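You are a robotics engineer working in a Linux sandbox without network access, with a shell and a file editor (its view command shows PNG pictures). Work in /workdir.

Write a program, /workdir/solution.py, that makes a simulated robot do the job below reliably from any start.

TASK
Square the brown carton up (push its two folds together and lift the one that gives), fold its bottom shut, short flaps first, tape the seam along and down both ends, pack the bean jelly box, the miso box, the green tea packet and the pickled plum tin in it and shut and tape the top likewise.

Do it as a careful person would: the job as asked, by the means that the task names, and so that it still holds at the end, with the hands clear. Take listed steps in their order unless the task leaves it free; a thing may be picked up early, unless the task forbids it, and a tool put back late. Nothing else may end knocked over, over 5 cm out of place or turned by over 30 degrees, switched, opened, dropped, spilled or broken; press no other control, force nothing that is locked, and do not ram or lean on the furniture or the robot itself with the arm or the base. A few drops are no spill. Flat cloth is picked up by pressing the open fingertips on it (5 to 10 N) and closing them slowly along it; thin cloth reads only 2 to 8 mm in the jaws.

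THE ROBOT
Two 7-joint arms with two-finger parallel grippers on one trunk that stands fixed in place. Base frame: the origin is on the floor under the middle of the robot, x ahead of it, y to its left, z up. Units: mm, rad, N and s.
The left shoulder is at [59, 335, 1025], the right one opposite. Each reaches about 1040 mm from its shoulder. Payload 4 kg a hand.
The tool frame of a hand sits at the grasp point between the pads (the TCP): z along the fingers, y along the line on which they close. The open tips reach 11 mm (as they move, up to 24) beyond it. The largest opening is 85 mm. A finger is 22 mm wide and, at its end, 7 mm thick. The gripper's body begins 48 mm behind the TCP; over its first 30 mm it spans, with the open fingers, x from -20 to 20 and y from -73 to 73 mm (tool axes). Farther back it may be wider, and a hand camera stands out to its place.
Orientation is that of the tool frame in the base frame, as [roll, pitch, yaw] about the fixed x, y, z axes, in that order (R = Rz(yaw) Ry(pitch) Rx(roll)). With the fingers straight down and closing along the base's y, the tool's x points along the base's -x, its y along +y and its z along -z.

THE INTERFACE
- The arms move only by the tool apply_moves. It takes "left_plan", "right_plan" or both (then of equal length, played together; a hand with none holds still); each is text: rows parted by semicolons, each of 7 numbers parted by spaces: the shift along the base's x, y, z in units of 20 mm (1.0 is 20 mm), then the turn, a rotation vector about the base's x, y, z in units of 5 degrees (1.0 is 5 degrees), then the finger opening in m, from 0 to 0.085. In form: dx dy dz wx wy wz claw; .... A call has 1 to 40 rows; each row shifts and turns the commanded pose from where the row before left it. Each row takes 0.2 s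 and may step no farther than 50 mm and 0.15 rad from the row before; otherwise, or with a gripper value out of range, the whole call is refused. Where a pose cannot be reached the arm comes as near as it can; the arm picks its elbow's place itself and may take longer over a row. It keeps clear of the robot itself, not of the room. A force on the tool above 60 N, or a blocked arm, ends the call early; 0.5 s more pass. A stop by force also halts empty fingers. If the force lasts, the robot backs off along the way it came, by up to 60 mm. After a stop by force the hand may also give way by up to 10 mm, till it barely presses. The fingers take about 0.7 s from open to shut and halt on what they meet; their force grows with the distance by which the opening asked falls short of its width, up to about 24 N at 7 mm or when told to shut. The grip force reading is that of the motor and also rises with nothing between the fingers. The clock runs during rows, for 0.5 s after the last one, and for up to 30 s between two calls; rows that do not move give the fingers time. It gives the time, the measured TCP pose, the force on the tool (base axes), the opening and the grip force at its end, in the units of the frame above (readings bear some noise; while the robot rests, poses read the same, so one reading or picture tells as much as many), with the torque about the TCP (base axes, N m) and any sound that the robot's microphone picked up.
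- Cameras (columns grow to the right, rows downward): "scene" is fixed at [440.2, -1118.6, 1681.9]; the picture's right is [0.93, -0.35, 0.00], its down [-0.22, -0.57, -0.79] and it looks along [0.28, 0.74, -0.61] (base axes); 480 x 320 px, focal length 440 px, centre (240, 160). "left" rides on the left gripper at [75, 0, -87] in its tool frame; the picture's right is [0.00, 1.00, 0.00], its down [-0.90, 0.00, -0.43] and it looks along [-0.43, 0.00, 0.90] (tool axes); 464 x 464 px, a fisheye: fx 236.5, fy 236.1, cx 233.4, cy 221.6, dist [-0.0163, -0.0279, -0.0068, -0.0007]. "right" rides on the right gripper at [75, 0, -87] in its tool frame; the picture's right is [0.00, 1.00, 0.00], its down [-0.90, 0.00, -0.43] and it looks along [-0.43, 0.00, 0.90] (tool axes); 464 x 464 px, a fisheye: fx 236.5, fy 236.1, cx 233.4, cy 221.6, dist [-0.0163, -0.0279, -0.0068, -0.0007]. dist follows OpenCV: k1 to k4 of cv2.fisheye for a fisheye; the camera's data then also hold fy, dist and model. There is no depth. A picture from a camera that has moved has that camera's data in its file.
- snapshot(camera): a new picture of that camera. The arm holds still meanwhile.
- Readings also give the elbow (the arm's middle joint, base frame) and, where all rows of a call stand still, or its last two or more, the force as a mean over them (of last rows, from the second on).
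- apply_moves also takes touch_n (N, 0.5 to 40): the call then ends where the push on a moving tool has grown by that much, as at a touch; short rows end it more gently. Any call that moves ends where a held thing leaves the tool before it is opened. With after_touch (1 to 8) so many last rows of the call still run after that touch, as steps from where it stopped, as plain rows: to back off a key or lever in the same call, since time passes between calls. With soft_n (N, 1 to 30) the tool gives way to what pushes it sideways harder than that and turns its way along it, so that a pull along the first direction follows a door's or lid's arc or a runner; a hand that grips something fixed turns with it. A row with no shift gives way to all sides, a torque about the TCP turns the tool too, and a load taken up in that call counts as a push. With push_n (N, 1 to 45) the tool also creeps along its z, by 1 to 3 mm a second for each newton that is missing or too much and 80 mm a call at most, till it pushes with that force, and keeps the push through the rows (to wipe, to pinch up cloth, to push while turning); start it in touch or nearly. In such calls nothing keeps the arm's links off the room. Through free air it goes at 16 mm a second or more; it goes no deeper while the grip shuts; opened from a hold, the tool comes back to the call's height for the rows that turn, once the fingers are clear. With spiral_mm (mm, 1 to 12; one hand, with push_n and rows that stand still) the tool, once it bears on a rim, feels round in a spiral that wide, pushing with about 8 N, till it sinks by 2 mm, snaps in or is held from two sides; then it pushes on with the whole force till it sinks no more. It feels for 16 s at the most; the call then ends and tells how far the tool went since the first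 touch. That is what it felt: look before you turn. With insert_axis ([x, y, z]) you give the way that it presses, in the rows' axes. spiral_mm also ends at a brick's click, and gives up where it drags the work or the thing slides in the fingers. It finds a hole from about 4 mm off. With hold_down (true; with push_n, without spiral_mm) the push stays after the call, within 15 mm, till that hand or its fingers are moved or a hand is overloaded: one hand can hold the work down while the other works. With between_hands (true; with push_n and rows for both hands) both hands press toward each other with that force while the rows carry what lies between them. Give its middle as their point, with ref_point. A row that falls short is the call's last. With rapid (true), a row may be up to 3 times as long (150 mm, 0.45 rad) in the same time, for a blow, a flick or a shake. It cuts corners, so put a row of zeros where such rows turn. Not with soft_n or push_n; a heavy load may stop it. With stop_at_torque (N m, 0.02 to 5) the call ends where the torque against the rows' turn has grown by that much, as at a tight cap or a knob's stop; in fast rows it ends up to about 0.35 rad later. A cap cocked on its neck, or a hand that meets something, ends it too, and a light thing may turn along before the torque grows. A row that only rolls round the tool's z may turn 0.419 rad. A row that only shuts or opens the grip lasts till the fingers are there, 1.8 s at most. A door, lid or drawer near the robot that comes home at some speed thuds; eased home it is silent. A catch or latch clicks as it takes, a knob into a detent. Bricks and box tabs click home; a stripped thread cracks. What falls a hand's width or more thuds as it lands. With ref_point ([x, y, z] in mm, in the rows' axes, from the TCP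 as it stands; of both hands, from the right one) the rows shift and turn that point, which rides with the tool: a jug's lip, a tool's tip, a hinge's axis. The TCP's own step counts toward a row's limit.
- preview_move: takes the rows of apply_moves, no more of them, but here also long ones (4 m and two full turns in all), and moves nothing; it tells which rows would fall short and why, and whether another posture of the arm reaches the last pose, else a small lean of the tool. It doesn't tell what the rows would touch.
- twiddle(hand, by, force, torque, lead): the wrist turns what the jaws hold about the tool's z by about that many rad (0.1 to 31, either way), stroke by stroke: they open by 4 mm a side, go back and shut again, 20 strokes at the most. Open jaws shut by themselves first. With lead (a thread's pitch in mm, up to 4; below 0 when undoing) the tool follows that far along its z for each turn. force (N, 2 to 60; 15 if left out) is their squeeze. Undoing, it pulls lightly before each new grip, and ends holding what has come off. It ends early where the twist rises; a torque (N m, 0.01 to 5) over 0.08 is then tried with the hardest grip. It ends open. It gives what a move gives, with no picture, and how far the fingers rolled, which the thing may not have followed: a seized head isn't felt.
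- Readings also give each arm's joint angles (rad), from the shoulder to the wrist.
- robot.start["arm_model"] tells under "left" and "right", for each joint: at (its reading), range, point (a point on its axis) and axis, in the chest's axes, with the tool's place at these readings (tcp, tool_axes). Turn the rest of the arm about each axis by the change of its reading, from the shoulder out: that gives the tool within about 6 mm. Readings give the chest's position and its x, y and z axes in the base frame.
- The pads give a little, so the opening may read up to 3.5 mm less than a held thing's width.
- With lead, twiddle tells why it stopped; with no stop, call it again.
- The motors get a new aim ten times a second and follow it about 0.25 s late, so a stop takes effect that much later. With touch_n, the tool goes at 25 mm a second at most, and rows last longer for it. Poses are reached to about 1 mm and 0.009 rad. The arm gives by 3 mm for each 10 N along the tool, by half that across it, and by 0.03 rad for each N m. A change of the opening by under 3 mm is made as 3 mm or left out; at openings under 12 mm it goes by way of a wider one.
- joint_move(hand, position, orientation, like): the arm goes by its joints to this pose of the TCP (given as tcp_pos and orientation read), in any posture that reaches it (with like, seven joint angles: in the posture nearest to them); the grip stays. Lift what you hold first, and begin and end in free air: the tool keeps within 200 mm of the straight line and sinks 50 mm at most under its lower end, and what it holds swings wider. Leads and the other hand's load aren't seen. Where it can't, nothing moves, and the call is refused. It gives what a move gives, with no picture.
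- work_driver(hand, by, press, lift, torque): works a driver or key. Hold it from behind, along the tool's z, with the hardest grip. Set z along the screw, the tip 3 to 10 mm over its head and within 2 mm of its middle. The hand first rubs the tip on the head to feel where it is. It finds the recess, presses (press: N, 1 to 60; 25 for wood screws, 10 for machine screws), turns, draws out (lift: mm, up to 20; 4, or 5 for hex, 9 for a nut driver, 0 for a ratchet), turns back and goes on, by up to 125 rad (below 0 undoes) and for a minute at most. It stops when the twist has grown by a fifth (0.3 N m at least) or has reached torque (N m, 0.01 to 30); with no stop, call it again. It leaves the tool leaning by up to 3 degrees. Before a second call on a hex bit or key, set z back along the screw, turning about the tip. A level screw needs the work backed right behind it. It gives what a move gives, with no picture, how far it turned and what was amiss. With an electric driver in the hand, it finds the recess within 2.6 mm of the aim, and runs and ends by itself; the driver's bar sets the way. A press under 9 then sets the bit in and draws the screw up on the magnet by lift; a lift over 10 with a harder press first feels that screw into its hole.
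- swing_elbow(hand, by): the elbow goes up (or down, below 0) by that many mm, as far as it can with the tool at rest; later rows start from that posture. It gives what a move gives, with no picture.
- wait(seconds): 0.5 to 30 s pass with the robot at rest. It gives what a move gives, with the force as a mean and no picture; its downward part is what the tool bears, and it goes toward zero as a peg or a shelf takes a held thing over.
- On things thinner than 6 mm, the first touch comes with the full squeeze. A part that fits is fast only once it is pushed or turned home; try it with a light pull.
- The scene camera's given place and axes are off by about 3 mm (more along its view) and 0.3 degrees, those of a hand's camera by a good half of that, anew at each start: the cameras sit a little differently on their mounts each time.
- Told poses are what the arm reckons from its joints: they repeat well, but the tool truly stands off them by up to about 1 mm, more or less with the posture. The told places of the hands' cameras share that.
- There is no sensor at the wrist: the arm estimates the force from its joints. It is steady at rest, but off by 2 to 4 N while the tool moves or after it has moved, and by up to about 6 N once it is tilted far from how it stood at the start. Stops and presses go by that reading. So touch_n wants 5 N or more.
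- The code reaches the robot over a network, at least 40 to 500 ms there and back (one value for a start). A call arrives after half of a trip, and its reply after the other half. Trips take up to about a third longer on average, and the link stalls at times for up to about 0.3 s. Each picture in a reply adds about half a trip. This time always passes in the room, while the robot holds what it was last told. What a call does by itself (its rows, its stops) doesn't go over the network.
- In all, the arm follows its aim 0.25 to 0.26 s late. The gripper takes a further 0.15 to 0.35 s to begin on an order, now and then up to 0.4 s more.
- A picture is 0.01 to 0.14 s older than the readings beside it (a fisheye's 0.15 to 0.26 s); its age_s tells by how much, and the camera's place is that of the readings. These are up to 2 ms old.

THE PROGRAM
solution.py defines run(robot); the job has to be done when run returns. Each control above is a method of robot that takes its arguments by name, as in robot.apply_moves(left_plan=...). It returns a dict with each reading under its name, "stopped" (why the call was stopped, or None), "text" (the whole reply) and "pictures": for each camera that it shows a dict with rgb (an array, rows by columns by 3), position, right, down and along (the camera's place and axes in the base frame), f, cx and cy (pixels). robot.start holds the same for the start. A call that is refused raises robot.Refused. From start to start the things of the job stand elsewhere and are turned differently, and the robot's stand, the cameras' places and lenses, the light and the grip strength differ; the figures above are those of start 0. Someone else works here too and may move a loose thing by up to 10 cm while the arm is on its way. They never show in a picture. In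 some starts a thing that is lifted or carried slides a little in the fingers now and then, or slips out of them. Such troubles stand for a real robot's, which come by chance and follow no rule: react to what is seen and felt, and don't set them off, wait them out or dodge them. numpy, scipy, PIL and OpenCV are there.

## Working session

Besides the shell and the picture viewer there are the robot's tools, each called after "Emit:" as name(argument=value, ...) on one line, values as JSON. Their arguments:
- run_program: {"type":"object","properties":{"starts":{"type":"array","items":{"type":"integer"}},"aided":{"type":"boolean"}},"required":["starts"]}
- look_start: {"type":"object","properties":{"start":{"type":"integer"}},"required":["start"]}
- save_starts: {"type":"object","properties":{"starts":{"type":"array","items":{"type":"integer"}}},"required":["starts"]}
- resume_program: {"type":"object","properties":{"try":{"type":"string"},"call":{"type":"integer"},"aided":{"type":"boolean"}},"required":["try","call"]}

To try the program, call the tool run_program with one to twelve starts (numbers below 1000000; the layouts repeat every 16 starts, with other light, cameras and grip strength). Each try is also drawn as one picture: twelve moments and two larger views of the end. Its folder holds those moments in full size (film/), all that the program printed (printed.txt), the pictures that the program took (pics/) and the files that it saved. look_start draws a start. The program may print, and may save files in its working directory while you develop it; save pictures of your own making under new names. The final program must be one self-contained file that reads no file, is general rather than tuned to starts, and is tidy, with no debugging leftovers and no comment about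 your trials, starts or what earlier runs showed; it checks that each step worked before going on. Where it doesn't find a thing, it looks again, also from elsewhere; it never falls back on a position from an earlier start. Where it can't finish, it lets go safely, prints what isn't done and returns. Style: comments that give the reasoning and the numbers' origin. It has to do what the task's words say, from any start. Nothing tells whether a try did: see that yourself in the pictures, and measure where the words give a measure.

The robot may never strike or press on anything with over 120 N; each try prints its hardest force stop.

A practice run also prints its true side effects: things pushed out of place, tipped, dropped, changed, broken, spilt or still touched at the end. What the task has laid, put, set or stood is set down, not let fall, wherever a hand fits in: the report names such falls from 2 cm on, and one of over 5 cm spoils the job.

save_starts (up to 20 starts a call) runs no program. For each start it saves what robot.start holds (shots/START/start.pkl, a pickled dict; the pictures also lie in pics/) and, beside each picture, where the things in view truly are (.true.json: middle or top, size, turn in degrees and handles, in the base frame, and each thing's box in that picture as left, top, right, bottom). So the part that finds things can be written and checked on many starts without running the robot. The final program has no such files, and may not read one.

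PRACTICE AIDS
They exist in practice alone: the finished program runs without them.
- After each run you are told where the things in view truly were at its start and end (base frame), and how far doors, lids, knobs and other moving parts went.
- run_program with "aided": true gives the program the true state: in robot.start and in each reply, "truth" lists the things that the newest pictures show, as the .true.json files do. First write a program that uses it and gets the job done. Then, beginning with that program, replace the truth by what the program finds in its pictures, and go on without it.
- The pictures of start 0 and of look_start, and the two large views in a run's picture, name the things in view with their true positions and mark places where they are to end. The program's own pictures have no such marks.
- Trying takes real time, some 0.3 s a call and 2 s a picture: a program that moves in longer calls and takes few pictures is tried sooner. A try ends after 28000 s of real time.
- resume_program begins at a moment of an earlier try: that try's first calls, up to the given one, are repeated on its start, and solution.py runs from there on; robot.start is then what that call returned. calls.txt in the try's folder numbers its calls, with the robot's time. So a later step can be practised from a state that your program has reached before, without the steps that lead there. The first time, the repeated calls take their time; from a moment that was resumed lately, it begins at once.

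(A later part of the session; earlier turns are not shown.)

```bash
cd /workdir && cat src/70_plans.py
```

```text
# ---------------------------------------------------------------------------------------
# The ways of doing each step. around(carton) gives all the blocks with the carton like that.
# ---------------------------------------------------------------------------------------

CAMERA, SIGHT = np.array([75.0, 0.0, -87.0]), vec(-sind(10), 0, cosd(10))    # in the tool frame


def plan_look(plan, bot, hand, target, solids, gap, away=(380, 480), azimuth=None, lean=(20, 55)):
    """A pose from which the hand's camera sees a point, by default from the hand's own side.

    The fingers hide the picture's lower part, so the target is put 15 degrees above its middle.
    """
    if azimuth is None:
        home = bearing(bot.arms[hand].shoulder - target)
        azimuth = sorted((home, home - SIDE[hand] * 70))
    tool, away = aim(plan.some(*azimuth), plan.some(*lean), plan.some(-180, 180)), plan.some(*away)
    plan.add("look", solids, **{hand: Pose(target - tool @ SIGHT * col(away) - tool @ CAMERA, tool, gap)})


def plan_slide(plan, hand, carton, goal, around):
    """Two open tips push the flat carton's far edge till it lies at goal.

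    They straddle the line on which the table's friction acts. That passes the carton's middle
    by the square of its mean radius (120 mm), times the turn (in rad) for each mm of the way.
    """
    gap = 80
    along, _, far = carton.axes.T
    way, yaw = goal.centre - carton.centre, wrap(bearing(goal.axes[:, 2]) - bearing(far))
    mean = turn(Z, yaw / 2) @ carton.axes
    aside = 120 ** 2 * np.radians(yaw) / norm(way) + (HIGH / 2 + FLAP) * (way @ mean[:, 0]) / (way @ mean[:, 2])
    tool = turn(along, plan.some(-30, 30)) @ frame(-Z, along * col(plan.any(-1, 1)))
    pose = touch(level(carton.centre + far * (HIGH / 2 + FLAP) + along * np.clip(aside, -125, 125)), tool, gap, -far)
    pose = pose + Z * col(TABLE + 1.5 + touch(0 * Z, tool, gap, -Z).place[:, 2] - pose.place[:, 2])
    pose = pose + far * col(np.maximum(0, 9 * dot(tool[..., 2], far)))      # leaning over it, they meet its upper layer first
    plan.cost = {hand: np.abs(dot(tool[..., 2], far)) / 3}
    plan.add("start", around(carton), **{hand: pose + far * 15 + Z * 110})
    plan.add("hover", around(carton), **{hand: pose + far * 15 + Z * 30})
    plan.add("down", around(carton), **{hand: pose + far * 15})
    for t in np.linspace(0, 1, 5):
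        state = carton.turned(turn(Z, yaw * t), carton.centre + way * t)
        end = pose.carried(turn(Z, yaw * t), carton.centre, state.centre)
        plan.add("push", around(state), **{hand: end})
    plan.result = goal
    plan.add("leave", around(goal), **{hand: end + goal.axes[:, 2] * 12})
    plan.add("leave", around(goal), **{hand: end + goal.axes[:, 2] * 12 + Z * 130})


def plan_squaring(plan, carton, slide, around):
    """The left hand backs the left fold, the right hand pushes the right fold and lifts it.

    Flat, the right fold's hinge lies 5.4 mm above the left one's, and this is the push's only
    lever: so the left tips bear as low as they can, and a right tip's edge just above that hinge.
    The creases spring back by 49 degrees, so the carton is taken past square to its limit of 135.
    Meanwhile it slides to the right by slide mm, as it then leans out over the left fold.
    """
    gap = 36
    along, _, far = carton.axes.T
    rising = lambda skew: Z * sind(skew) - along * cosd(skew)
    floor = lambda skew: carton.wall(0)[0] - along * np.interp(skew, (25, 75), (0, slide))

    def state(skew):
        return carton.but(skew=skew, centre=floor(skew) + rising(skew) * WIDE / 2)

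    tilt = {h: plan.some(-58, 58) for h in HANDS}
    spot = {h: far * col(plan.some(-32, 32)) for h in HANDS}
    left = turn(along, tilt["left"]) @ frame(-Z, along) @ turn(Z, plan.any(0, 90, 180, 270))
    finger, later = plan.any(-1, 1), plan.some(20, 45)
    right = turn(along, tilt["right"]) @ frame(-Z, -along * col(finger))
    plan.cost = {h: np.abs(tilt[h]) / 250 + norm(spot[h]) / 300 for h in HANDS}

    def stop(skew, press=0):
        tool = turn(far, -(7 + (later - 7) * np.interp(skew, (40, 60), (0, 1)))) @ left
        pose = touch(floor(skew) + along * LONG / 2 + spot["left"], tool, 0, -along)
        rise = TABLE + (0.3 if skew < 30 else 2) + touch(0 * Z, tool, 0, -Z).place[:, 2] - pose.place[:, 2]
        face = (CARD - rise * cosd(skew)) / sind(skew) if skew > 50 else 0
        return (pose + Z * col(rise) + along * col(face)).pressing(-along * press)

    def lift(skew, press=0):
        # From 45 degrees on, the outer finger slips down the wall till the inner one bears on the top.
        tool = turn(far, np.interp(skew, (40, 45, 90, 135), (15, 45, 45, 22.5))) @ right
        point = floor(skew) - along * LONG / 2 + spot["right"]
        if skew <= 40:
            point, into = point + rising(skew) * WIDE + Z * 1.2, along
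        else:
            into = along * sind(skew) + Z * cosd(skew)
            point = point + rising(skew) * (WIDE - np.interp(skew, (45, 90, 135), (10, 22.3, 18.2))) - into * CARD
        way = along if skew < 80 else -rising(skew)
        return touch(point, tool, gap, into, finger).pressing(way * press)

    flat = around(carton)
    plan.add("start", flat, left=stop(2) + along * 10 + Z * 110, right=lift(2) - along * 10 + Z * 110)
    plan.add("hover", flat, left=stop(2) + along * 10 + Z * 30, right=lift(2) - along * 10 + Z * 30)
    plan.add("down", flat, left=stop(2) + along * 10 + Z * 8, right=lift(2) - along * 10 + Z * 8)
    plan.add("low", flat, left=stop(2) + along * 10, right=lift(2) - along * 10)
    plan.add("squeeze", flat, left=stop(2, 14), right=lift(2, 14))
    for stage, steps in (("crack", ((4, 14), (6, 14), (9, 14), (12, 14), (16, 13), (20, 12), (25, 10))),
                         ("raise", ((32, 8), (40, 6), (45, 3), (52, 2), (60, 2), (68, 2), (76, 2)))):
        for skew, press in steps:
            plan.add(stage, around(state(skew)), left=stop(skew, press), right=lift(skew, press))
    for skew, press in ((84, 3), (91, 9), (97, 15)):
        plan.add("raise", around(state(skew)), left=stop(skew), right=lift(skew, press))
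    # Pressed down by its corner, the carton stays put without the left hand.
    away = stop(97).back(60) + along * 25 + Z * 30
    plan.add("let go", around(state(97)), left=away)
    plan.add("let go", around(state(97)), left=away + Z * 130)
    for skew, press in ((105, 12), (115, 8), (125, 6), (135, 6)):
        plan.add("beyond", around(state(skew)), right=lift(skew, press))
    plan.add("beyond", around(state(135)), right=lift(135).pressing(-rising(135) * 6 + rising(225) * 8))
    for skew in (135, 125, 115, 105, 95, 88):
        plan.add("back", around(state(skew)), right=lift(skew, 4))
    plan.result = state(90)
    plan.add("leave", around(plan.result), right=lift(88).back(45))
    plan.add("leave", around(plan.result), right=lift(88).back(90) + Z * 50)


def plan_quarter_turn(plan, carton, axis, sense, driver, yaw, spot, around):
    """Both hands take the carton by two opposite walls and turn it by 90 degrees about axis.

    axis points to the left hand's wall. The driver's two open tips turn the carton; the other
    hand is just a pivot with one corner of its shut tips, so it may come from wherever it can.
    The carton is also turned about the upright by yaw, and set down at spot.
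    """
    gap = 60
    half = (LONG if abs(axis @ carton.axes[:, 0]) > 0.7 else WIDE) / 2 + CARD
    spin = lambda t: turn(Z, yaw * t) @ turn(axis, 90 * sense * t)
    plan.result = carton.turned(spin(1), spot).resting()
    states = [carton.turned(spin(t), carton.centre + (plan.result.centre - carton.centre) * t).resting()
              for t in np.linspace(0, 1, 10)]
    states = [state.but(centre=state.centre + Z * 28) for state in states]

    out, slant, begin = axis * SIDE[driver], plan.some(30, 62), plan.some(-85, -5)
    radial = apply(turn(axis, sense * begin), Z)
    tool = frame(-out * col(cosd(slant)) - radial * col(sind(slant)), np.cross(out, radial) * col(plan.any(-1, 1)))
    drive = touch(carton.centre + out * half, tool, gap, -out)
    off, follow = plan.some(-65, 65), plan.some(0, 1)
    pivot_tool = aim(bearing(-out) + off + yaw * (1 - follow) / 2, plan.some(30, 80), plan.some(-180, 180))
    plan.cost = {driver: np.abs(slant - 45) / 200, OTHER[driver]: np.abs(off) / 400}

    def hands(state, t, press=0, clear=0, lift=0):
        now = turn(Z, yaw * t) @ out
        pivot = touch(state.centre - now * half, turn(Z, yaw * t * follow) @ pivot_tool, 0, now)
        return {driver: (drive.carried(spin(t), carton.centre, state.centre) + now * clear + Z * lift).pressing(-now * press),
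                OTHER[driver]: (pivot - now * clear + Z * lift).pressing(now * press)}

    plan.add("start", around(carton), **hands(carton, 0, clear=70, lift=70))
    plan.add("near", around(carton), **hands(carton, 0, clear=22))
    plan.add("take", around(carton), **hands(carton, 0, press=7))
    for state, t in zip(states, np.linspace(0, 1, 10)):
        plan.add("turn", around(state), **hands(state, t, press=7))
    plan.add("set", around(plan.result), **{h: p.pressing(p.press - Z * 3) for h, p in hands(plan.result, 1, 7).items()})
    plan.add("set", around(plan.result), **hands(plan.result, 1, clear=12))
    plan.add("leave", around(plan.result), **hands(plan.result, 1, clear=70, lift=90))


def over_edge(out, tilt, lean, roll):
    """Tool axes that tilt outward over a flap and lean along it; at whole quarters of roll, an edge of the tips lies across its edge."""
    return turn(np.cross(Z, out), tilt) @ turn(out, lean) @ frame(-Z, out) @ turn(Z, roll)


def plan_drag(plan, walls, carton, goal, around):
    """A hand pinches the upright flap of its wall and draws the standing carton to goal.

    Open at both ends, the carton settles some degrees askew and would wedge the short flaps. Two
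    hands on opposite flaps set it square on the way, as the table's friction will then keep it.
    """
    yaw = wrap(bearing(goal.axes[:, 0]) - bearing(carton.axes[:, 0]))
    choices = {h: (plan.some(-55, 55), plan.some(-0.6, 0.6) * carton.wall(i)[2], plan.any(0, 180)) for h, i in walls.items()}
    plan.cost = {h: np.abs(lean) / 250 + np.abs(shift) / 400 for h, (lean, shift, _) in choices.items()}

    def add(stage, t, back=0, rise=0, press=0):
        state = carton.turned(turn(Z, yaw * t), carton.centre + (goal.centre - carton.centre) * t)
        state, poses = state.but(skew=carton.skew + (goal.skew - carton.skew) * t), {}
        for hand, (lean, shift, roll) in choices.items():
            out = state.wall(walls[hand])[1]
            # The pads' middle is 4 mm below the flap's edge.
            tool, point = over_edge(out, 0, lean, roll), state.on_flap(walls[hand], FLAP - 4, np.cross(Z, out) * col(shift))[0]
            poses[hand] = Pose(point - out * CARD / 2 + Z * rise, tool, 26, Z * press).back(6 + back)
        plan.add(stage, around(state), **poses)

    add("start", 0, 30, 40)
    add("near", 0)
    for t in np.linspace(0, 1, 7):
        add("drag", t, press=3)
    add("set", 1)
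    add("leave", 1, 30, 50)
    plan.result = goal


def on_edge(carton, wall, angle, shift, tilt, tool):
    """The end of shut fingers, which tilt outward, leads an upper flap over by its edge.

    A fresh crease (0.27 N m short, 0.62 N m long) is far stiffer than the carton (1 N) is heavy,
    so a push on the flap's face would shove the carton away. Bearing down on the edge keeps
    the force steep enough for the table's friction (0.45) to hold.
    """
    carton = carton.folded(wall, angle)
    out, tip = carton.wall(wall)[1], carton.flap(wall)[1]
    point, into = carton.on_flap(wall, FLAP - 1, shift)
    pose = touch(point, tool, 0, -Z * col(cosd(tilt)) - out * col(sind(tilt)))
    # Once the flap lies flatter than the fingers' end, their outer corner bears on its face.
    sunk = dot(pose.place - touch(point, tool, 0, into).place, into) * (angle + tilt > 90)
    return (pose - into * col(sunk)).pressing(into * min(angle / 6, 2) - tip * np.interp(angle, (25, 50, 76), (9, 4, 0)))


def plan_crease(plan, hand, carton, wall, deepest, around):
    """A hand folds a short flap into the carton and lets it go; it springs back to 0.58 of that angle.

    The fingers never leave their place on the edge: sliding, they would drag the carton along.
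    """
    out, begin = carton.wall(wall)[1], max(carton.flaps[1, wall] - 4, 0)
    tilt, lean, roll = plan.some(-2, 28), plan.some(-50, 50), plan.any(0, 90, 180, 270)
    shift, later = plan.some(-45, 45), (plan.some(-30, 20), plan.some(-30, 30))
    plan.cost = {hand: np.abs(tilt - 12) / 200 + np.abs(lean) / 400 + np.abs(shift) / 300 + (roll % 180 == 0) / 10 + norm(vec(*later)) / 300}

    def push(angle):
        late = np.interp(angle, (50, 95), (0, 1))
        tool = over_edge(out, tilt + later[0] * late, lean + later[1] * late, roll)
        return on_edge(carton, wall, angle, np.cross(Z, out) * col(shift), tilt + later[0] * late, tool)

    plan.add("start", around(carton), **{hand: push(begin).pressing(0 * Z).back(15) + Z * 18})
    plan.add("near", around(carton), **{hand: push(begin).pressing(0 * Z) + Z * 10})
    for angle in (*np.arange(begin, deepest - 3, 12.5), deepest):
        plan.add("fold", around(carton.folded(wall, angle)), **{hand: push(angle)})
    plan.result = carton.folded(wall, 0.58 * deepest)
    free = push(80).pressing(0 * Z)
    for pose in (push(min(deepest, 98)).pressing(0 * Z), free, free + Z * 45):
        plan.add("leave", around(carton.folded(wall, deepest)), **{hand: pose})
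    plan.add("leave", around(plan.result), **{hand: free.back(20) + Z * 70})


def plan_span(plan, hand, carton, wall, around, waiting):
    """Open fingers press both short flaps down, beside the seam; left half open, these would jam the long flaps.

    The fingers span 100 mm, the flaps' tips as they stand nearly as much. So the tilted hand first
    takes the wall's flap down to 80 degrees, where its tip is nearest to the other's, and then catches that.
    The other hand is in the pose waiting meanwhile.
    """
    other, out, own = (wall + 2) % 4, carton.wall(wall)[1], carton.axes[:, 1] * SIDE[hand]
    aside, lean, roll = plan.some(14, 48), plan.some(-12, 25), plan.any(0, 180)
    plan.cost[hand] = np.abs(lean - 6) / 300 + np.abs(aside - 36) / 200

    def add(stage, state, rises=(0, 0), shift=0, press=0):
        one, two = (state.on_flap(i, FLAP, own * col(aside))[0] + Z * rise for i, rise in zip((wall, other), rises))
        tilt = np.degrees(np.arctan2((two - one)[0, 2], (one - two)[0] @ out))
        tool = over_edge(out, tilt, lean * (np.cross(out, Z) @ own), roll)
        pose = touch((one + two) / 2 + out * shift, tool, 85, -Z * cosd(tilt) - out * sind(tilt))
        plan.add(stage, around(state), **{hand: pose.pressing(-Z * press), OTHER[hand]: waiting})

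    tipped = carton.folded(wall, max(80, carton.flaps[1, wall]))
    add("start", carton, (70, 85), 7)
    add("over", carton, (6, 28), 7)
    add("catch", tipped, (0, 10))
    add("catch", tipped.folded(other, tipped.flaps[1, wall]), press=2)
    add("span", carton.folded([wall, other], SPANNED), press=4)


SPANNED = 94.0  # the angle to which the short flaps are pressed
HOLD = 15.0     # aimed this far below the top, a hand presses with about 20 N; the four flaps push back with 14


def plan_long_flap(plan, hand, carton, around, short=None, later=None):
    """A hand folds the long flap on its side and presses it down.

    For the first long flap the other hand spans the short ones, beginning with the wall short, and then withdraws.
    The left hand will then spread its fingers aslant over the seam to hold both flaps, near the
    end where the tape arrives last: so it turns their line level and 35 degrees or more off the seam.
    later is the other arm's balls by then, if it has no part in this plan.
    """
    wall, other = 1 + SIDE[hand], OTHER[hand]
    along, across, _ = carton.axes.T
    out = across * SIDE[hand]
    tilt, lean, roll = plan.some(8, 30), plan.some(-58, 58), plan.any(0, 90, 180, 270)
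    tool, more = over_edge(out, tilt, lean, roll), plan.some(0, 35)
    shift = along * col(plan.some(-42, -10) if hand == "left" else plan.some(22 if short else -25, 70))
    radius = plan.some(38, 56)
    plan.cost = {hand: (roll % 180 == 0) / 20 + more / 500 + (56 - radius) / 200}

    def push(angle):
        if angle <= 50:
            return on_edge(carton, wall, angle, shift, tilt, tool)
        # From here on the fingers slide down the face, away from the seam; the other hand keeps the carton in place.
        late = (angle - 50) / 40
        point, into = carton.folded(wall, angle).on_flap(wall, FLAP + (radius - FLAP) * late, shift)
        return touch(point, turn(np.cross(Z, out), more * late) @ tool, 0, into).pressing(into * 3)

    begin = push(max(carton.flaps[1, wall] - 4, 0)).pressing(0 * Z)
    if short:
        plan_span(plan, other, carton, short, around, begin + Z * 35 + out * 45)
        carton, spanning = carton.folded([1, 3], SPANNED), plan.ways[other][-1].pressing(0 * Z)
    else:
        plan.add("start", around(carton), **{hand: begin + Z * 35 + out * 20})
    plan.add("near", around(carton), **{hand: begin + Z * 8})
    for angle in (0, 12, 25, 38, 50, 63, 76, 90):
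        plan.result = carton.folded(wall, angle)
        if angle > carton.flaps[1, wall] - 8:
            plan.add("fold", around(plan.result), **{hand: push(angle)})
    plan.add("press", around(plan.result), **{hand: push(90).pressing(-Z * HOLD)})
    if short:
        plan.add("withdraw", around(plan.result), **{other: spanning.back(110)})
        plan.add("withdraw", around(plan.result), **{other: spanning.back(110) + heading(bearing(-out) + plan.some(-90, 90)) * 70})
    shut = around(carton.folded([0, 2], 90))
    if hand == "right":
        plan.other[len(plan.stages)] = later
        plan.add("wait", shut, right=push(90))
        plan.add("leave", shut, right=push(90) + Z * 20)
        plan.add("leave", shut, right=push(90).back(110) + Z * 70)
        return
    finger, point = plan.any(-1, 1), plan.result.on_flap(wall, radius, shift)[0]
    least = np.degrees(np.arcsin((WIDE / 2 - radius + 18) / (62 + TIP_THICK)))
    level_tool = aim(bearing(out) + least + (66 - least) * plan.some(0, 1), plan.some(28, 70), 90 - 90 * finger)
    plan.cost["left"] = plan.cost["left"] + norm(rotvec(level_tool @ flip(push(90).tool))) / 10
    turning = between((point, push(90).tool), (point, level_tool), 1, 1)[1]
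    for t in np.linspace(0, 1, 7):
        plan.add("turn", around(plan.result), left=touch(point, turning(t)[1], 0, -Z).pressing(-Z * 9))
    # The finger that is farther from the seam stays where it is, the other one goes over.
    plan.other[len(plan.stages)] = later
    for gap in (0, 15, 30, 45, 62):
        plan.add("spread", shut, left=touch(point, level_tool, gap, -Z, -finger))
    plan.add("hold", shut, left=touch(point, level_tool, 62, -Z, -finger).pressing(-Z * HOLD))


def gun_grip(slant=60, spot=-48):
    """The tool's place and axes in the gun's frame, the fingers slant degrees off the handle.

    The pads resist only 0.28 N m about their closing line, so to carry the gun they hold the handle near the roll.
    """
    return vec(spot, HANDLE_Y, 0), frame(vec(cosd(slant), 0, -sind(slant)), -Y)


def at_gun(gun, grip, gap):
    return Pose(gun.centre + apply(gun.axes, grip[0]), gun.axes @ grip[1], gap)


def plan_gun(plan, gun, grip, solids, gap=50):
    """Down to the gun as it lies and up with it; or, backward, putting it down."""
    pose, rearward = at_gun(gun, grip, gap), plan.some(0, 60)
    plan.cost = {"right": rearward / 300}
    high = pose + Z * col(plan.some(120, 160)) - gun.axes[:, 0] * col(rearward)
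    plan.add("start", solids, right=high)
    plan.add("hover", solids, right=pose.back(30) + Z * 35)
    plan.add("on", solids, right=pose)
    plan.add("up", solids, right=pose + Z * 25)
    plan.add("up", solids, right=high)


def plan_gun_slide(plan, gun, goal, solids):
    """The right hand, held flat for reach, takes the gun by its handle's end and slides it to goal."""
    grip = gun_grip(plan.some(28, 60), plan.some(-135, -100))
    before, after = (np.vstack([solids, thing.solids()]) for thing in (gun, goal))
    plan.add("start", before, right=at_gun(gun, grip, 50).back(50) + Z * 75)
    plan.add("hover", before, right=at_gun(gun, grip, 50).back(30) + Z * 35)
    plan.add("on", before, right=at_gun(gun, grip, 50))
    plan.add("slide", solids, right=at_gun(goal, grip, 50))
    plan.add("leave", after, right=at_gun(goal, grip, 50).back(30) + Z * 15)
    plan.add("leave", after, right=at_gun(goal, grip, 50).back(50) + Z * 75)
    plan.result = goal


TAB = 46.0      # how far the tape runs down each end: nearly half its height


def plan_tape(plan, carton, grip, holding, solids):
    """The roller goes up the far end, along the seam and down the near end, where the blade cuts.

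    The handle leans toward the way of travel. On the near end the blade meets the card when that
    lean is 42 degrees: so the gun comes down at well over that, and is then tipped to cut.
    The left hand, holding, keeps both flaps down till 80 mm of tape do so; then it makes way
    and presses beside the seam, which keeps the carton from sliding.
    """
    plan.busy, plan.through = ("left",), ("right",)
    far, end = carton.axes[:, 0], LONG / 2 + CARD
    top = carton.centre + Z * (HIGH / 2 + CARD)
    first, middle, last = plan.some(-25, 8), plan.some(0, 40), plan.some(54, 59)
    plan.cost = {"right": np.abs(first + 8) / 200}

    point, into = carton.on_flap(2, plan.some(14, 24), far * col(plan.some(-45, 45)))
    brace = touch(point, turn(far, plan.some(-25, 0)) @ turn(Z, plan.some(-50, 8)) @ holding.tool, 0, into)

    def add(stage, point, normal, lean, press=0.0, off=0.0, **left):
        nose = -Z * col(cosd(lean)) + far * col(sind(lean))
        side = far * col(cosd(lean)) + Z * col(sind(lean))
        axes = np.stack([nose, side, np.cross(nose, side)], -1)
        out = Z * cosd(normal) + far * sind(normal)
        place = top + point + out * (ROLLER_RADIUS + off) + axes @ (grip[0] - ROLLER)
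        plan.add(stage, solids[:1] if "cut" in stage else solids, right=Pose(place, axes @ grip[1], 0, -out * press), **left)

    add("start", far * end - Z * TAB, 90, first, off=26, left=holding.pressing(-Z * HOLD))
    for depth in (TAB, *np.linspace(TAB, 8, 5)):
        add("up", far * end - Z * depth, 90, first, 12)
    # Round an edge the push eases off: else the roller hangs on it, and the gun is prised out of line.
    for normal, press, t in ((75, 8, 0), (45, 2, 0.08), (15, 5, 0.16)):
        add("on", far * end, normal, first + (middle - first) * t, press)
    for way, t in ((8, 0.25), (25, 0.45), (45, 0.65), (65, 0.85), (85, 1)):
        add("on", far * (end - way), 0, first + (middle - first) * t, 10)
    plan.add("make way", solids, left=holding + Z * 16)
    plan.add("make way", solids, left=brace + Z * 16)
    plan.add("brace", solids, left=brace.pressing(-Z * HOLD))
    for t in np.linspace(0, 1, 7):
        add("along", far * (end - 85 - 110 * t), 0, middle + (last - middle) * t, 10)
    add("along", -far * end, 0, last, 8)
    add("along", -far * end, -25, last, 3)
    add("along", -far * end, -60, last)
    add("along", -far * end - Z * 10, -90, last)     # below the short flap's crease, which forms a ledge
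    for depth in (12, *np.linspace(12, TAB - 2, 8)):
        add("down", -far * end - Z * depth, -90, last, 12)
    add("cut", -far * end - Z * (TAB - 2), -90, 40, 11)
    add("cut again", -far * end - Z * (TAB - 2), -90, 33, 13)
    add("leave", -far * end - Z * TAB, -90, 40, off=12)
    add("leave", -far * end + Z * 20, -90, 32, off=55)
    plan.add("let go", solids, left=brace + Z * 25)
    plan.add("let go", solids, left=brace.back(70) + Z * 70)


def plan_pack(plan, hand, thing, carton, foot, solids_at_tray, solids):
    """A hand takes a thing by its long sides and stands it in the carton with the middle of its foot at foot."""
    size, lengthwise = thing.outline()
    round_ = thing.name == TIN and abs(thing.axes[2, 2]) > 0.7
    along, across, _ = carton.axes.T
    gap = size[1] + 18
    lean = plan.some(-16, 32)
    # In the thing's frame: the hand leans along its length, farther if the camera is on the upper side.
    tool = aim(180, lean)
    tips = vec(plan.some(-10, 10) * (thing.name != TIN), 0, size[2] / 2 - min(22, size[2] - 11))
    local = Pose(tips - tool[..., 2] * tip_reach(size[1]), tool, gap)
    yaw = lengthwise + (plan.some(-180, 180) if round_ else plan.any(0, 180))
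    take = local.carried(turn(Z, yaw), 0 * Z, thing.centre)
    final = bearing(along) + plan.any(0, 180) + plan.some(-4, 4)
    centre = foot + Z * size[2] / 2
    put = local.carried(turn(Z, final), 0 * Z, centre)
    plan.cost = {hand: np.abs(lean) / 200 + np.abs(tips[:, 0]) / 100 + np.abs(wrap(final - bearing(along), 180)) / 60}

    over = carton.centre[2] + HIGH / 2 + FLAP + size[2] / 2 + 22
    start, end = level(thing.centre, over), level(centre, over)
    swing = wrap(final - yaw) + 360 * plan.any(0, 0, 0, -1, 1)
    swing = np.where(np.abs(swing) > 250, wrap(swing), swing)
    tilt = turn(np.cross(Z, heading(plan.some(0, 360))), plan.some(0, 16))  # aloft it may tilt, for reach
    plan.add("start", solids_at_tray, **{hand: take + Z * 110})
    plan.add("hover", solids_at_tray, **{hand: take + Z * 48})
    plan.add("near", solids_at_tray, **{hand: take})
    plan.add("lift", solids_at_tray, **{hand: take + Z * 45})
    for t in np.linspace(0, 1, 5):
        aloft = local.carried(tilt @ turn(Z, yaw + swing * t), 0 * Z, start + (end - start) * t)
        plan.add("carry", solids, **{hand: aloft.opened(size[1])})
    plan.add("in", solids, **{hand: put.opened(size[1]) + Z * (over - centre[2] - 55)})
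    plan.add("in", solids, **{hand: put.opened(size[1]) + Z * 45})
    plan.add("down", solids, **{hand: put.opened(size[1] + 9)})
    plan.add("leave", solids, **{hand: put.opened(size[1] + 9) + Z * (over - centre[2] - 55)})
    plan.add("leave", solids, **{hand: aloft.opened(size[1] + 9)})
    plan.result = thing.turned(turn(Z, bearing(along) - lengthwise), centre)
```

```bash
cd /workdir && sed -n 1,345p src/80_job.py
```

```text
# ---------------------------------------------------------------------------------------
# Knowing where things are
# ---------------------------------------------------------------------------------------

class Scene:
    """Where everything is thought to be, and the looking that keeps that true."""

    def __init__(self, robot):
        self.bot = Bot(robot)
        self.greys = dict.fromkeys(HANDS, GREY)
        self.room = self.carton = None
        self.things = {}    # by name, what lies about
        self.packed = {}    # by name, what is in the carton, in the carton's own frame
        self.grip = None    # while the right hand has the gun: the tool's place and axes in the gun's frame
        self.busy = set()   # the hands that hold flaps down
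        self.taken = None   # the name of what has been picked up and not yet put down, and the hand

    def contents(self, carton=None):
        carton = carton or self.carton
        return [thing.turned(carton.axes, carton.centre + carton.axes @ thing.centre) for thing in self.packed.values()]

    def around(self, carton=None, without=()):
        """Everything that can be bumped into. Things that are to stay untouched count larger, by what they may be off."""
        carton = carton or self.carton
        unexplored = self.room.table + np.r_[70 * Z, np.zeros(12)]
        return np.vstack([self.room.table, self.room.rest, carton.solids() if carton else unexplored]
                         + [thing.solids() for thing in self.contents(carton)]
                         + [thing.solids(9 if name == TRAY else 4) for name, thing in self.things.items() if name not in without])

    def nearest(self, point):
        """The hands, the one with the shorter way to a point first."""
        return sorted(HANDS, key=lambda h: norm(self.bot.arms[h].shoulder - point))

    def view(self, hand):
        self.bot.call("snapshot", camera=hand)
        return View(self.bot.last["pictures"][hand], np.vstack([self.bot.balls(h, False) for h in HANDS]), self.greys[hand])

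    def look_at(self, hand, target, turned=0):
        """Takes a hand to where it sees a point from as high above as it can."""
        bot, solids = self.bot, self.around()
        home = bearing(bot.arms[hand].shoulder - target) + turned
        looks = ((plan_look, bot, hand, target, solids, bot.told[hand].gap, (300, 420), (home - 50, home + 50), (0, lean)) for lean in (20, 45, 65))
        bot.begin(best_plan(bot, "look", looks), solids)

    def stand_back(self, hand):
        """Takes a hand out of the other one's way, to where it sees the carton."""
        solids = self.around()
        look = (plan_look, self.bot, hand, self.carton.centre, solids, self.bot.told[hand].gap)
        self.bot.begin(best_plan(self.bot, "stand back", [look]), solids)

    def hiding(self, name):
        """The blocks that may hide a thing."""
        others = [self.carton, *self.contents(), *self.things.values()]
        return np.vstack([NOTHING] + [thing.solids() for thing in others if thing and thing.name not in (name, TRAY)])

    def search(self, guesses, views, reach=120, swing=30):
        """Finds a thing near one of some guesses; where these views don't show it, free hands look again from elsewhere.

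        Gives the thing, and whether the hands could stay where they were.
        """
        name, centre = guesses[0].name, guesses[0].centre
        hands = [h for h in self.nearest(centre) if h not in self.busy | self.bot.carrying]
        for again, turned in enumerate((0, 60, -60, 0, 120, None)):
            thing, fit = find(views, guesses, self.hiding(name), reach + 40 * again, min(swing + 30 * again, 180), self.bot.random)
            # It takes less to show that a thing is where it was.
            if fit.convincing(0.33 if near(thing, guesses[0]) else 0.44 - 0.015 * again):
                return thing, not again
            if turned is None or not hands:
                raise Trouble("I could not find the " + name)
            hand = hands[again // 3 % len(hands)]
            with contextlib.suppress(NoWay):
                self.look_at(hand, centre, turned)
            views = [self.view(hand)]

    def review(self, views, but):
        """Looks at whatever else lies near the hands. Tells whether all of it is still where it was, within what plans allow."""
        still = True
        for name, thing in self.things.items():
            if name not in (but, *(self.taken or ())) and min(distance(self.bot.place(h), thing.solids()) for h in HANDS) < 170:
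                seen, fit = find(views, [thing], self.hiding(name), 110, 30, self.bot.random)
                if fit.convincing(0.55):
                    self.things[name], still = seen, still and near(seen, thing, 14, 180 if name == TIN else 10)
        return still

    def survey(self):
        """The tray is looked for on the table's left third, the carton on its middle and the gun on its right."""
        room = self.room = find_room([View(picture) for picture in self.bot.robot.start["pictures"].values()])
        at = lambda left, depth=180: room.corner + room.deep * col(depth) + room.leftward * col(left)
        for hand, left in zip(HANDS, (-330, -950)):
            self.look_at(hand, at(left))
        views, random = [], self.bot.random
        for hand in HANDS:
            view = self.view(hand)
            self.greys[hand] = view.grey(at(random.uniform(-1350, -20, 3000), random.uniform(30, 400, 3000)))
            views.append(view.against(self.greys[hand]))
        # Flat cartons lie with their bottom flaps toward the packer.
        flat = Carton(at(-650), np.column_stack([room.leftward, Z, room.deep]), 2).resting()
        carton = self.search([flat], views, 250, 50)[0]
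        for name, left, swing in ((GUN, -950, 90), (TRAY, -330, 90)):
            self.things[name] = self.search([Thing(name, at(left), turn(Z, room.yaw)).resting()], views, 250, swing)[0]
        for name in GOODS:
            guess = Thing(name, self.things[TRAY].centre, self.things[TRAY].axes).resting(TABLE + TRAY_FLOOR)
            self.things[name] = self.search([guess], views, 120, 90)[0]
        self.carton = carton

    def see_carton(self, *rivals):
        """Looks where the carton is, or whether one of these rival states is nearer the truth.

        Tells whether the hands, and the things beside them, have stayed where they were.
        """
        views = [self.view(h) for h in HANDS]
        if not self.busy:
            self.carton, stayed = self.search([self.carton, *rivals], views)
            return stayed and self.review(views, "carton")
        # Held down, it can't have gone far; and the hands that hold it may see next to nothing of it.
        carton, fit = find(views, [self.carton], NOTHING, 10, 4, self.bot.random)
        if fit.convincing() and near(carton, self.carton, 40, 15):
            self.carton = carton
        return True

    def see_flaps(self, walls):
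        """Measures how far some upper flaps are folded, and gives the least of their angles."""
        views = [self.view(h) for h in HANDS]
        for wall in walls:
            state = lambda n: self.carton.folded(wall, n[3]).moved(n * (1, 1, 1, 0))
            fits = [Fit(views, lambda n: state(n).looks(), Carton.colours, (0, 0, 0, angle), (5, 5, 3, 7), NOTHING, self.bot.random)
                    for angle in range(0, 91, 10)]
            # Without clear evidence to the contrary, the flap is where it should be.
            best = max(fits, key=lambda f: f.worth - min(abs(f.numbers[3] - self.carton.flaps[1, wall]) / 4, 5))
            if best.convincing():
                self.carton = state(best.numbers)
        return self.carton.flaps[1, walls].min()

    def see_thing(self, name, hand):
        """The same for any other thing."""
        views = [self.view(hand)]
        self.things[name], stayed = self.search([self.things[name]], views, swing=45)
        return stayed and self.review(views, name)

    def note_packed(self, thing):
        axes = self.carton.axes
        self.packed[thing.name], self.taken = thing.turned(axes.T, (thing.centre - self.carton.centre) @ axes), None
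        del self.things[thing.name]

    def find_fallen(self, name, hand):
        """What has slipped out of a hand may lie on any side: on the table, on the tray, or in the carton."""
        carton, below = self.carton, self.bot.place(hand)
        sides = [np.eye(3), turn(X, 90), turn(X, -90) if name == GUN else turn(Y, 90), turn(X, 180)][:3 + (name in (GUN, TIN))]
        self.things.pop(name, None)
        if name != GUN and (np.abs((below - carton.centre) @ carton.axes)[:2] < (LONG / 2, WIDE / 2)).all():
            guesses = [Thing(name, below, side).resting(carton.centre[2] - HIGH / 2 + SUNK) for side in sides]
            self.things[name], fit = find([self.view(h) for h in HANDS], guesses, self.hiding(name), 80, 180, self.bot.random)
            return self.note_packed(self.things[name])
        with contextlib.suppress(NoWay):
            self.look_at(hand, level(below, TABLE))
        guesses = [Thing(name, below, side).resting(TABLE + TRAY_FLOOR / 2 * (name != GUN)) for side in sides]
        self.things[name] = self.search(guesses, [self.view(hand)], 200, 180)[0]

    def hold_gun(self, grip):
        """Notes how the right hand holds the gun, or (None) that it doesn't."""
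        self.grip = grip
        self.bot.arms["right"].load = (np.zeros((0, 5)) if grip is None
                                       else np.hstack([(GUN_BALLS[:, :3] - grip[0]) @ grip[1], GUN_BALLS[:, 3:]]))

    def see_grip(self):
        """Between the pads the gun can slide two ways and pivot. Tells whether its roller is still where it was."""
        place, tool, grip, view = self.bot.place("right"), self.bot.tool("right"), self.grip, self.view("right")
        slid = lambda n: (grip[0] + vec(n[0], 0, n[1]), turn(Y, n[2]) @ grip[1])

        def gun(held):
            return Thing(GUN, place - tool @ held[1].T @ held[0], tool @ held[1].T)

        fits = [Fit([view], lambda n: gun(slid(n)).looks(), gun(grip).colours, (along, 0, pivot), (5, 5, 4), NOTHING, self.bot.random)
                for pivot in range(-32, 33, 8) for along in (-20, 0, 20)]
        best = max(fits, key=lambda f: f.worth - norm(f.numbers) / 4)
        if best.support < 0.45:
            raise Trouble("the tape gun is not in the hand as it should be")
        self.hold_gun(slid(best.numbers))
        roller = [held.centre + held.axes @ ROLLER for held in (gun(grip), gun(self.grip))]
        return norm(roller[1] - roller[0]) < 5


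# ---------------------------------------------------------------------------------------
# The job
# ---------------------------------------------------------------------------------------

class Job(Scene):
    def __init__(self, robot):
        super().__init__(robot)
        self.spot = self.seam = None        # where the carton is worked on, and its seam's bearing
        self.folds, self.holding = {}, None     # each hand's plan for its long flap; the left hand's pose on both
        self.gun_home = self.gun_taken = None   # where the gun belongs, if it was slid nearer, and where it was picked up

    def prepare(self, what, plans, name="carton", hand=None):
        """Plans a step and goes to its start. There, and again just above a thing, it looks whether that has been moved."""
        def unmoved():
            stayed = self.see_thing(name, hand) if hand else self.see_carton()
            return stayed and plan.follow(planned, self.things.get(name, self.carton))

        for _ in range(5):
            planned, plan = self.things.get(name, self.carton), best_plan(self.bot, what, plans())
            self.bot.begin(plan, self.around())
            if unmoved():
                if "hover" not in plan.stages:
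                    return plan
                self.bot.play(plan, "hover")
                if unmoved():
                    return plan
        raise Trouble("the %s kept moving" % name)

    def check_squeeze(self, leftward, least):
        """Whether something between the hands holds them apart, by least mm more than they were told."""
        bot = self.bot
        return sum(SIDE[h] * (bot.place(h) - bot.told[h].place) @ leftward for h in HANDS) > least

    def check_there(self, hand, slack):
        """Whether nothing keeps a hand more than slack mm from where it was told to be."""
        return norm(self.bot.place(hand) - self.bot.told[hand].place) < slack

    def check_heard(self, sound, since):
        """Whether the tape has made more than so many sounds, and this one last."""
        return self.bot.heard[since:][-1:] == [sound]

    def check_gap(self, hand, width):
        return -4.5 < self.bot.gap(hand) - width < 3

    def take(self, plan, stage, name, hand, width):
        """Goes down round a thing, feeling for anything in the way, and grips it."""
        bot = self.bot
        if not bot.play(plan, stage, step=8, touch_n=9):
            bot.grip(**{hand: 0})
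            self.taken = name, hand
            if self.check_gap(hand, width):
                return
        raise Trouble("the fingers did not get hold of the " + name)

    def choose_spot(self):
        """Where the standing carton is worked on, and which way its seam runs.

        It has to stand on the table, clear of tray and gun, within both arms' reach; and the right
        wrist's straight way of 510 mm while taping has to stay in the ring that the wrist can reach.
        """
        room, arms = self.room, self.bot.arms
        depth, left, seam = (a.ravel() for a in np.meshgrid(np.arange(100, 260, 10), np.arange(-1300, -200, 10), np.arange(-60, 21, 3)))
        centre = room.corner + room.deep * col(depth) + room.leftward * col(left)
        far, across = heading(seam), heading(seam + 90)
        outline = centre[:, None] + np.stack([far * a * LONG / 2 + across * b * WIDE / 2
                                              for a in (-1, 0, 1) for b in (-1, 0, 1)], 1)
        wrist = [centre + far * a - across * 268 + Z * z - arms["right"].shoulder
                 for a, z in ((170, 480), (-200, 480), (-390, 290))]
        handle = centre[:, None] - far[:, None] * col([280, 330, 380]) + Z * 250
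        span = {h: norm(level(centre - arms[h].shoulder)) for h in HANDS}
        scores = np.array([(room.depth(outline).min(1) + 35) / 20, (distance(outline, self.things[TRAY].solids()).min(1) - 15) / 35,
                           (distance(outline + Z * 30, self.things[GUN].solids()).min(1) - 30) / 50, (distance(handle, room.rest).min(1) - 20) / 30,
                           (REACH[1] - norm(wrist[0])) / 40, (np.minimum(norm(wrist[1]), norm(wrist[2])) - REACH[0]) / 42])
        merit = np.minimum(scores.min(0), 1) - np.maximum(span["left"], span["right"] - 80) / 300 - np.abs(seam + 30) / 300
        self.spot, self.seam = centre[merit.argmax()], float(seam[merit.argmax()])

    def handier(self):
        """Where a push on its far edge can take the flat carton so that its folds are nearer to the arms and have room."""
        carton, room = self.carton, self.room
        length, yaw, slip = (a.ravel() for a in np.meshgrid(np.arange(40, 170, 10), np.arange(-36, 37, 3), np.arange(-15, 16, 5)))
        start = bearing(carton.axes[:, 2])
        way = -heading(start + yaw / 2 + slip) * col(length)

        def at(t, along, far):
            return carton.centre + way * t + heading(start + yaw * t + 90) * along + heading(start + yaw * t) * far

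        half = (LONG + WIDE) / 2
        sides = lambda t: np.stack([at(t, a, f) for a in (-half, half) for f in np.linspace(-1, 1, 9) * (HIGH / 2 + FLAP)], 1)
        gaps = [distance(sides(t), np.vstack([self.things[TRAY].solids(), self.things[GUN].solids()])).min(1) for t in (0.3, 0.6, 1)]
        folds = {h: at(1, half * SIDE[h], 0) for h in HANDS}
        # An arm that leans by 30 degrees reaches 860 mm over the table; a turn takes 3 mm of way for each degree.
        scores = ([(930 - norm(level(folds[h] - self.bot.arms[h].shoulder))) / 70 for h in HANDS]
                  + [(room.depth(folds[h]) - 45) / 20 for h in HANDS]
                  + [gaps[0] / 10, gaps[1] / 15, gaps[2] / 50, np.where(3 * np.abs(yaw) > length, -9, 9)])
        best = (np.minimum(1, np.min(scores, 0)) - length / 800 - np.abs(yaw) / 300 - np.abs(slip) / 150).argmax()
        return carton.turned(turn(Z, yaw[best]), carton.centre + way[best])

    def squarings(self):
        # Leaning over at 135 degrees, the left wall must pass above the tray and what is on it.
        carton = self.carton
        fold = carton.wall(0)[0] + carton.axes[:, 0] * LONG / 2
        free = distance(fold + carton.axes[:, 2] * col(np.linspace(-127, 127, 9)), self.things[TRAY].solids()).min()
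        return ((plan_squaring, carton, slide, self.around) for slide in np.clip(np.array([75, 120, 45]) - free, 0, 110))

    def slide_carton(self):
        bot, hand = self.bot, self.nearest(self.carton.centre)[0]
        self.stand_back(OTHER[hand])
        plan = self.prepare("slide the carton", lambda: [(plan_slide, hand, self.carton, self.handier(), self.around)])
        bot.play(plan, "down")
        bot.play(plan, "push", step=6, angle=0.03)
        bot.play(plan, "leave")
        self.carton = plan.outcome()
        self.see_carton()

    def lift_fold(self, higher):
        """Pushes the flat carton's folds together and lifts the one that gives, with the right tips so many mm higher than usual."""
        bot = self.bot
        plan, leftward = self.prepare("square the carton", self.squarings), self.carton.axes[:, 0]
        bot.play(plan, "down")
        bot.play(plan, "low", step=4)
        if not all(self.check_there(h, 4) for h in HANDS):
            bot.retreat()
            raise NoWay("something lies beside the carton's folds")
        # Heights count to a millimetre here, so the arms' own small misses are made up for.
        shift = {h: Z * (bot.told[h].place[2] - bot.place(h)[2] + higher * (h == "right")) for h in HANDS}
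        for stage, least in (("squeeze", 8), ("crack", 6)):
            bot.play(plan, stage, shift=shift, step=3)
            if not self.check_squeeze(leftward, least):
                bot.retreat()
                return
        bot.play(plan, "raise", step=7, angle=0.06)
        bot.play(plan, "let go", step=25)
        bot.play(plan, "beyond", step=8)
        bot.call("wait", seconds=15)    # card creeps: the creases take their set only after some seconds
        bot.play(plan, "back", step=8)
        bot.play(plan, "leave")
        flat, self.carton = self.carton, plan.outcome().but(skew=88).resting()
        self.see_carton(flat)

    def square(self):
        """A tip that is too high passes over the fold, one that is too low gives it no lever: so other heights are tried.

        Where the hands can't get at both folds, the carton is first slid toward the table's edge.
        """
        heights = [0, -1.3, 1.3, -2.6, 0]
        for _ in range(8):
            if self.carton.skew > 70 or not heights:
                break
            try:
                self.lift_fold(heights[0])
                del heights[0]
            except NoWay:
                self.slide_carton()
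        if self.carton.skew < 70:
            raise Trouble("the carton's fold did not give")

    def quarter_turn(self, index, end):
        """Turns the carton about one of its axes (by index) toward having its end (+1 or -1) up."""
        def plans():
            carton = self.carton
            axis = carton.axes[:, index] * np.sign(carton.axes[:, index] @ heading(self.room.yaw / 2 + 90))
```

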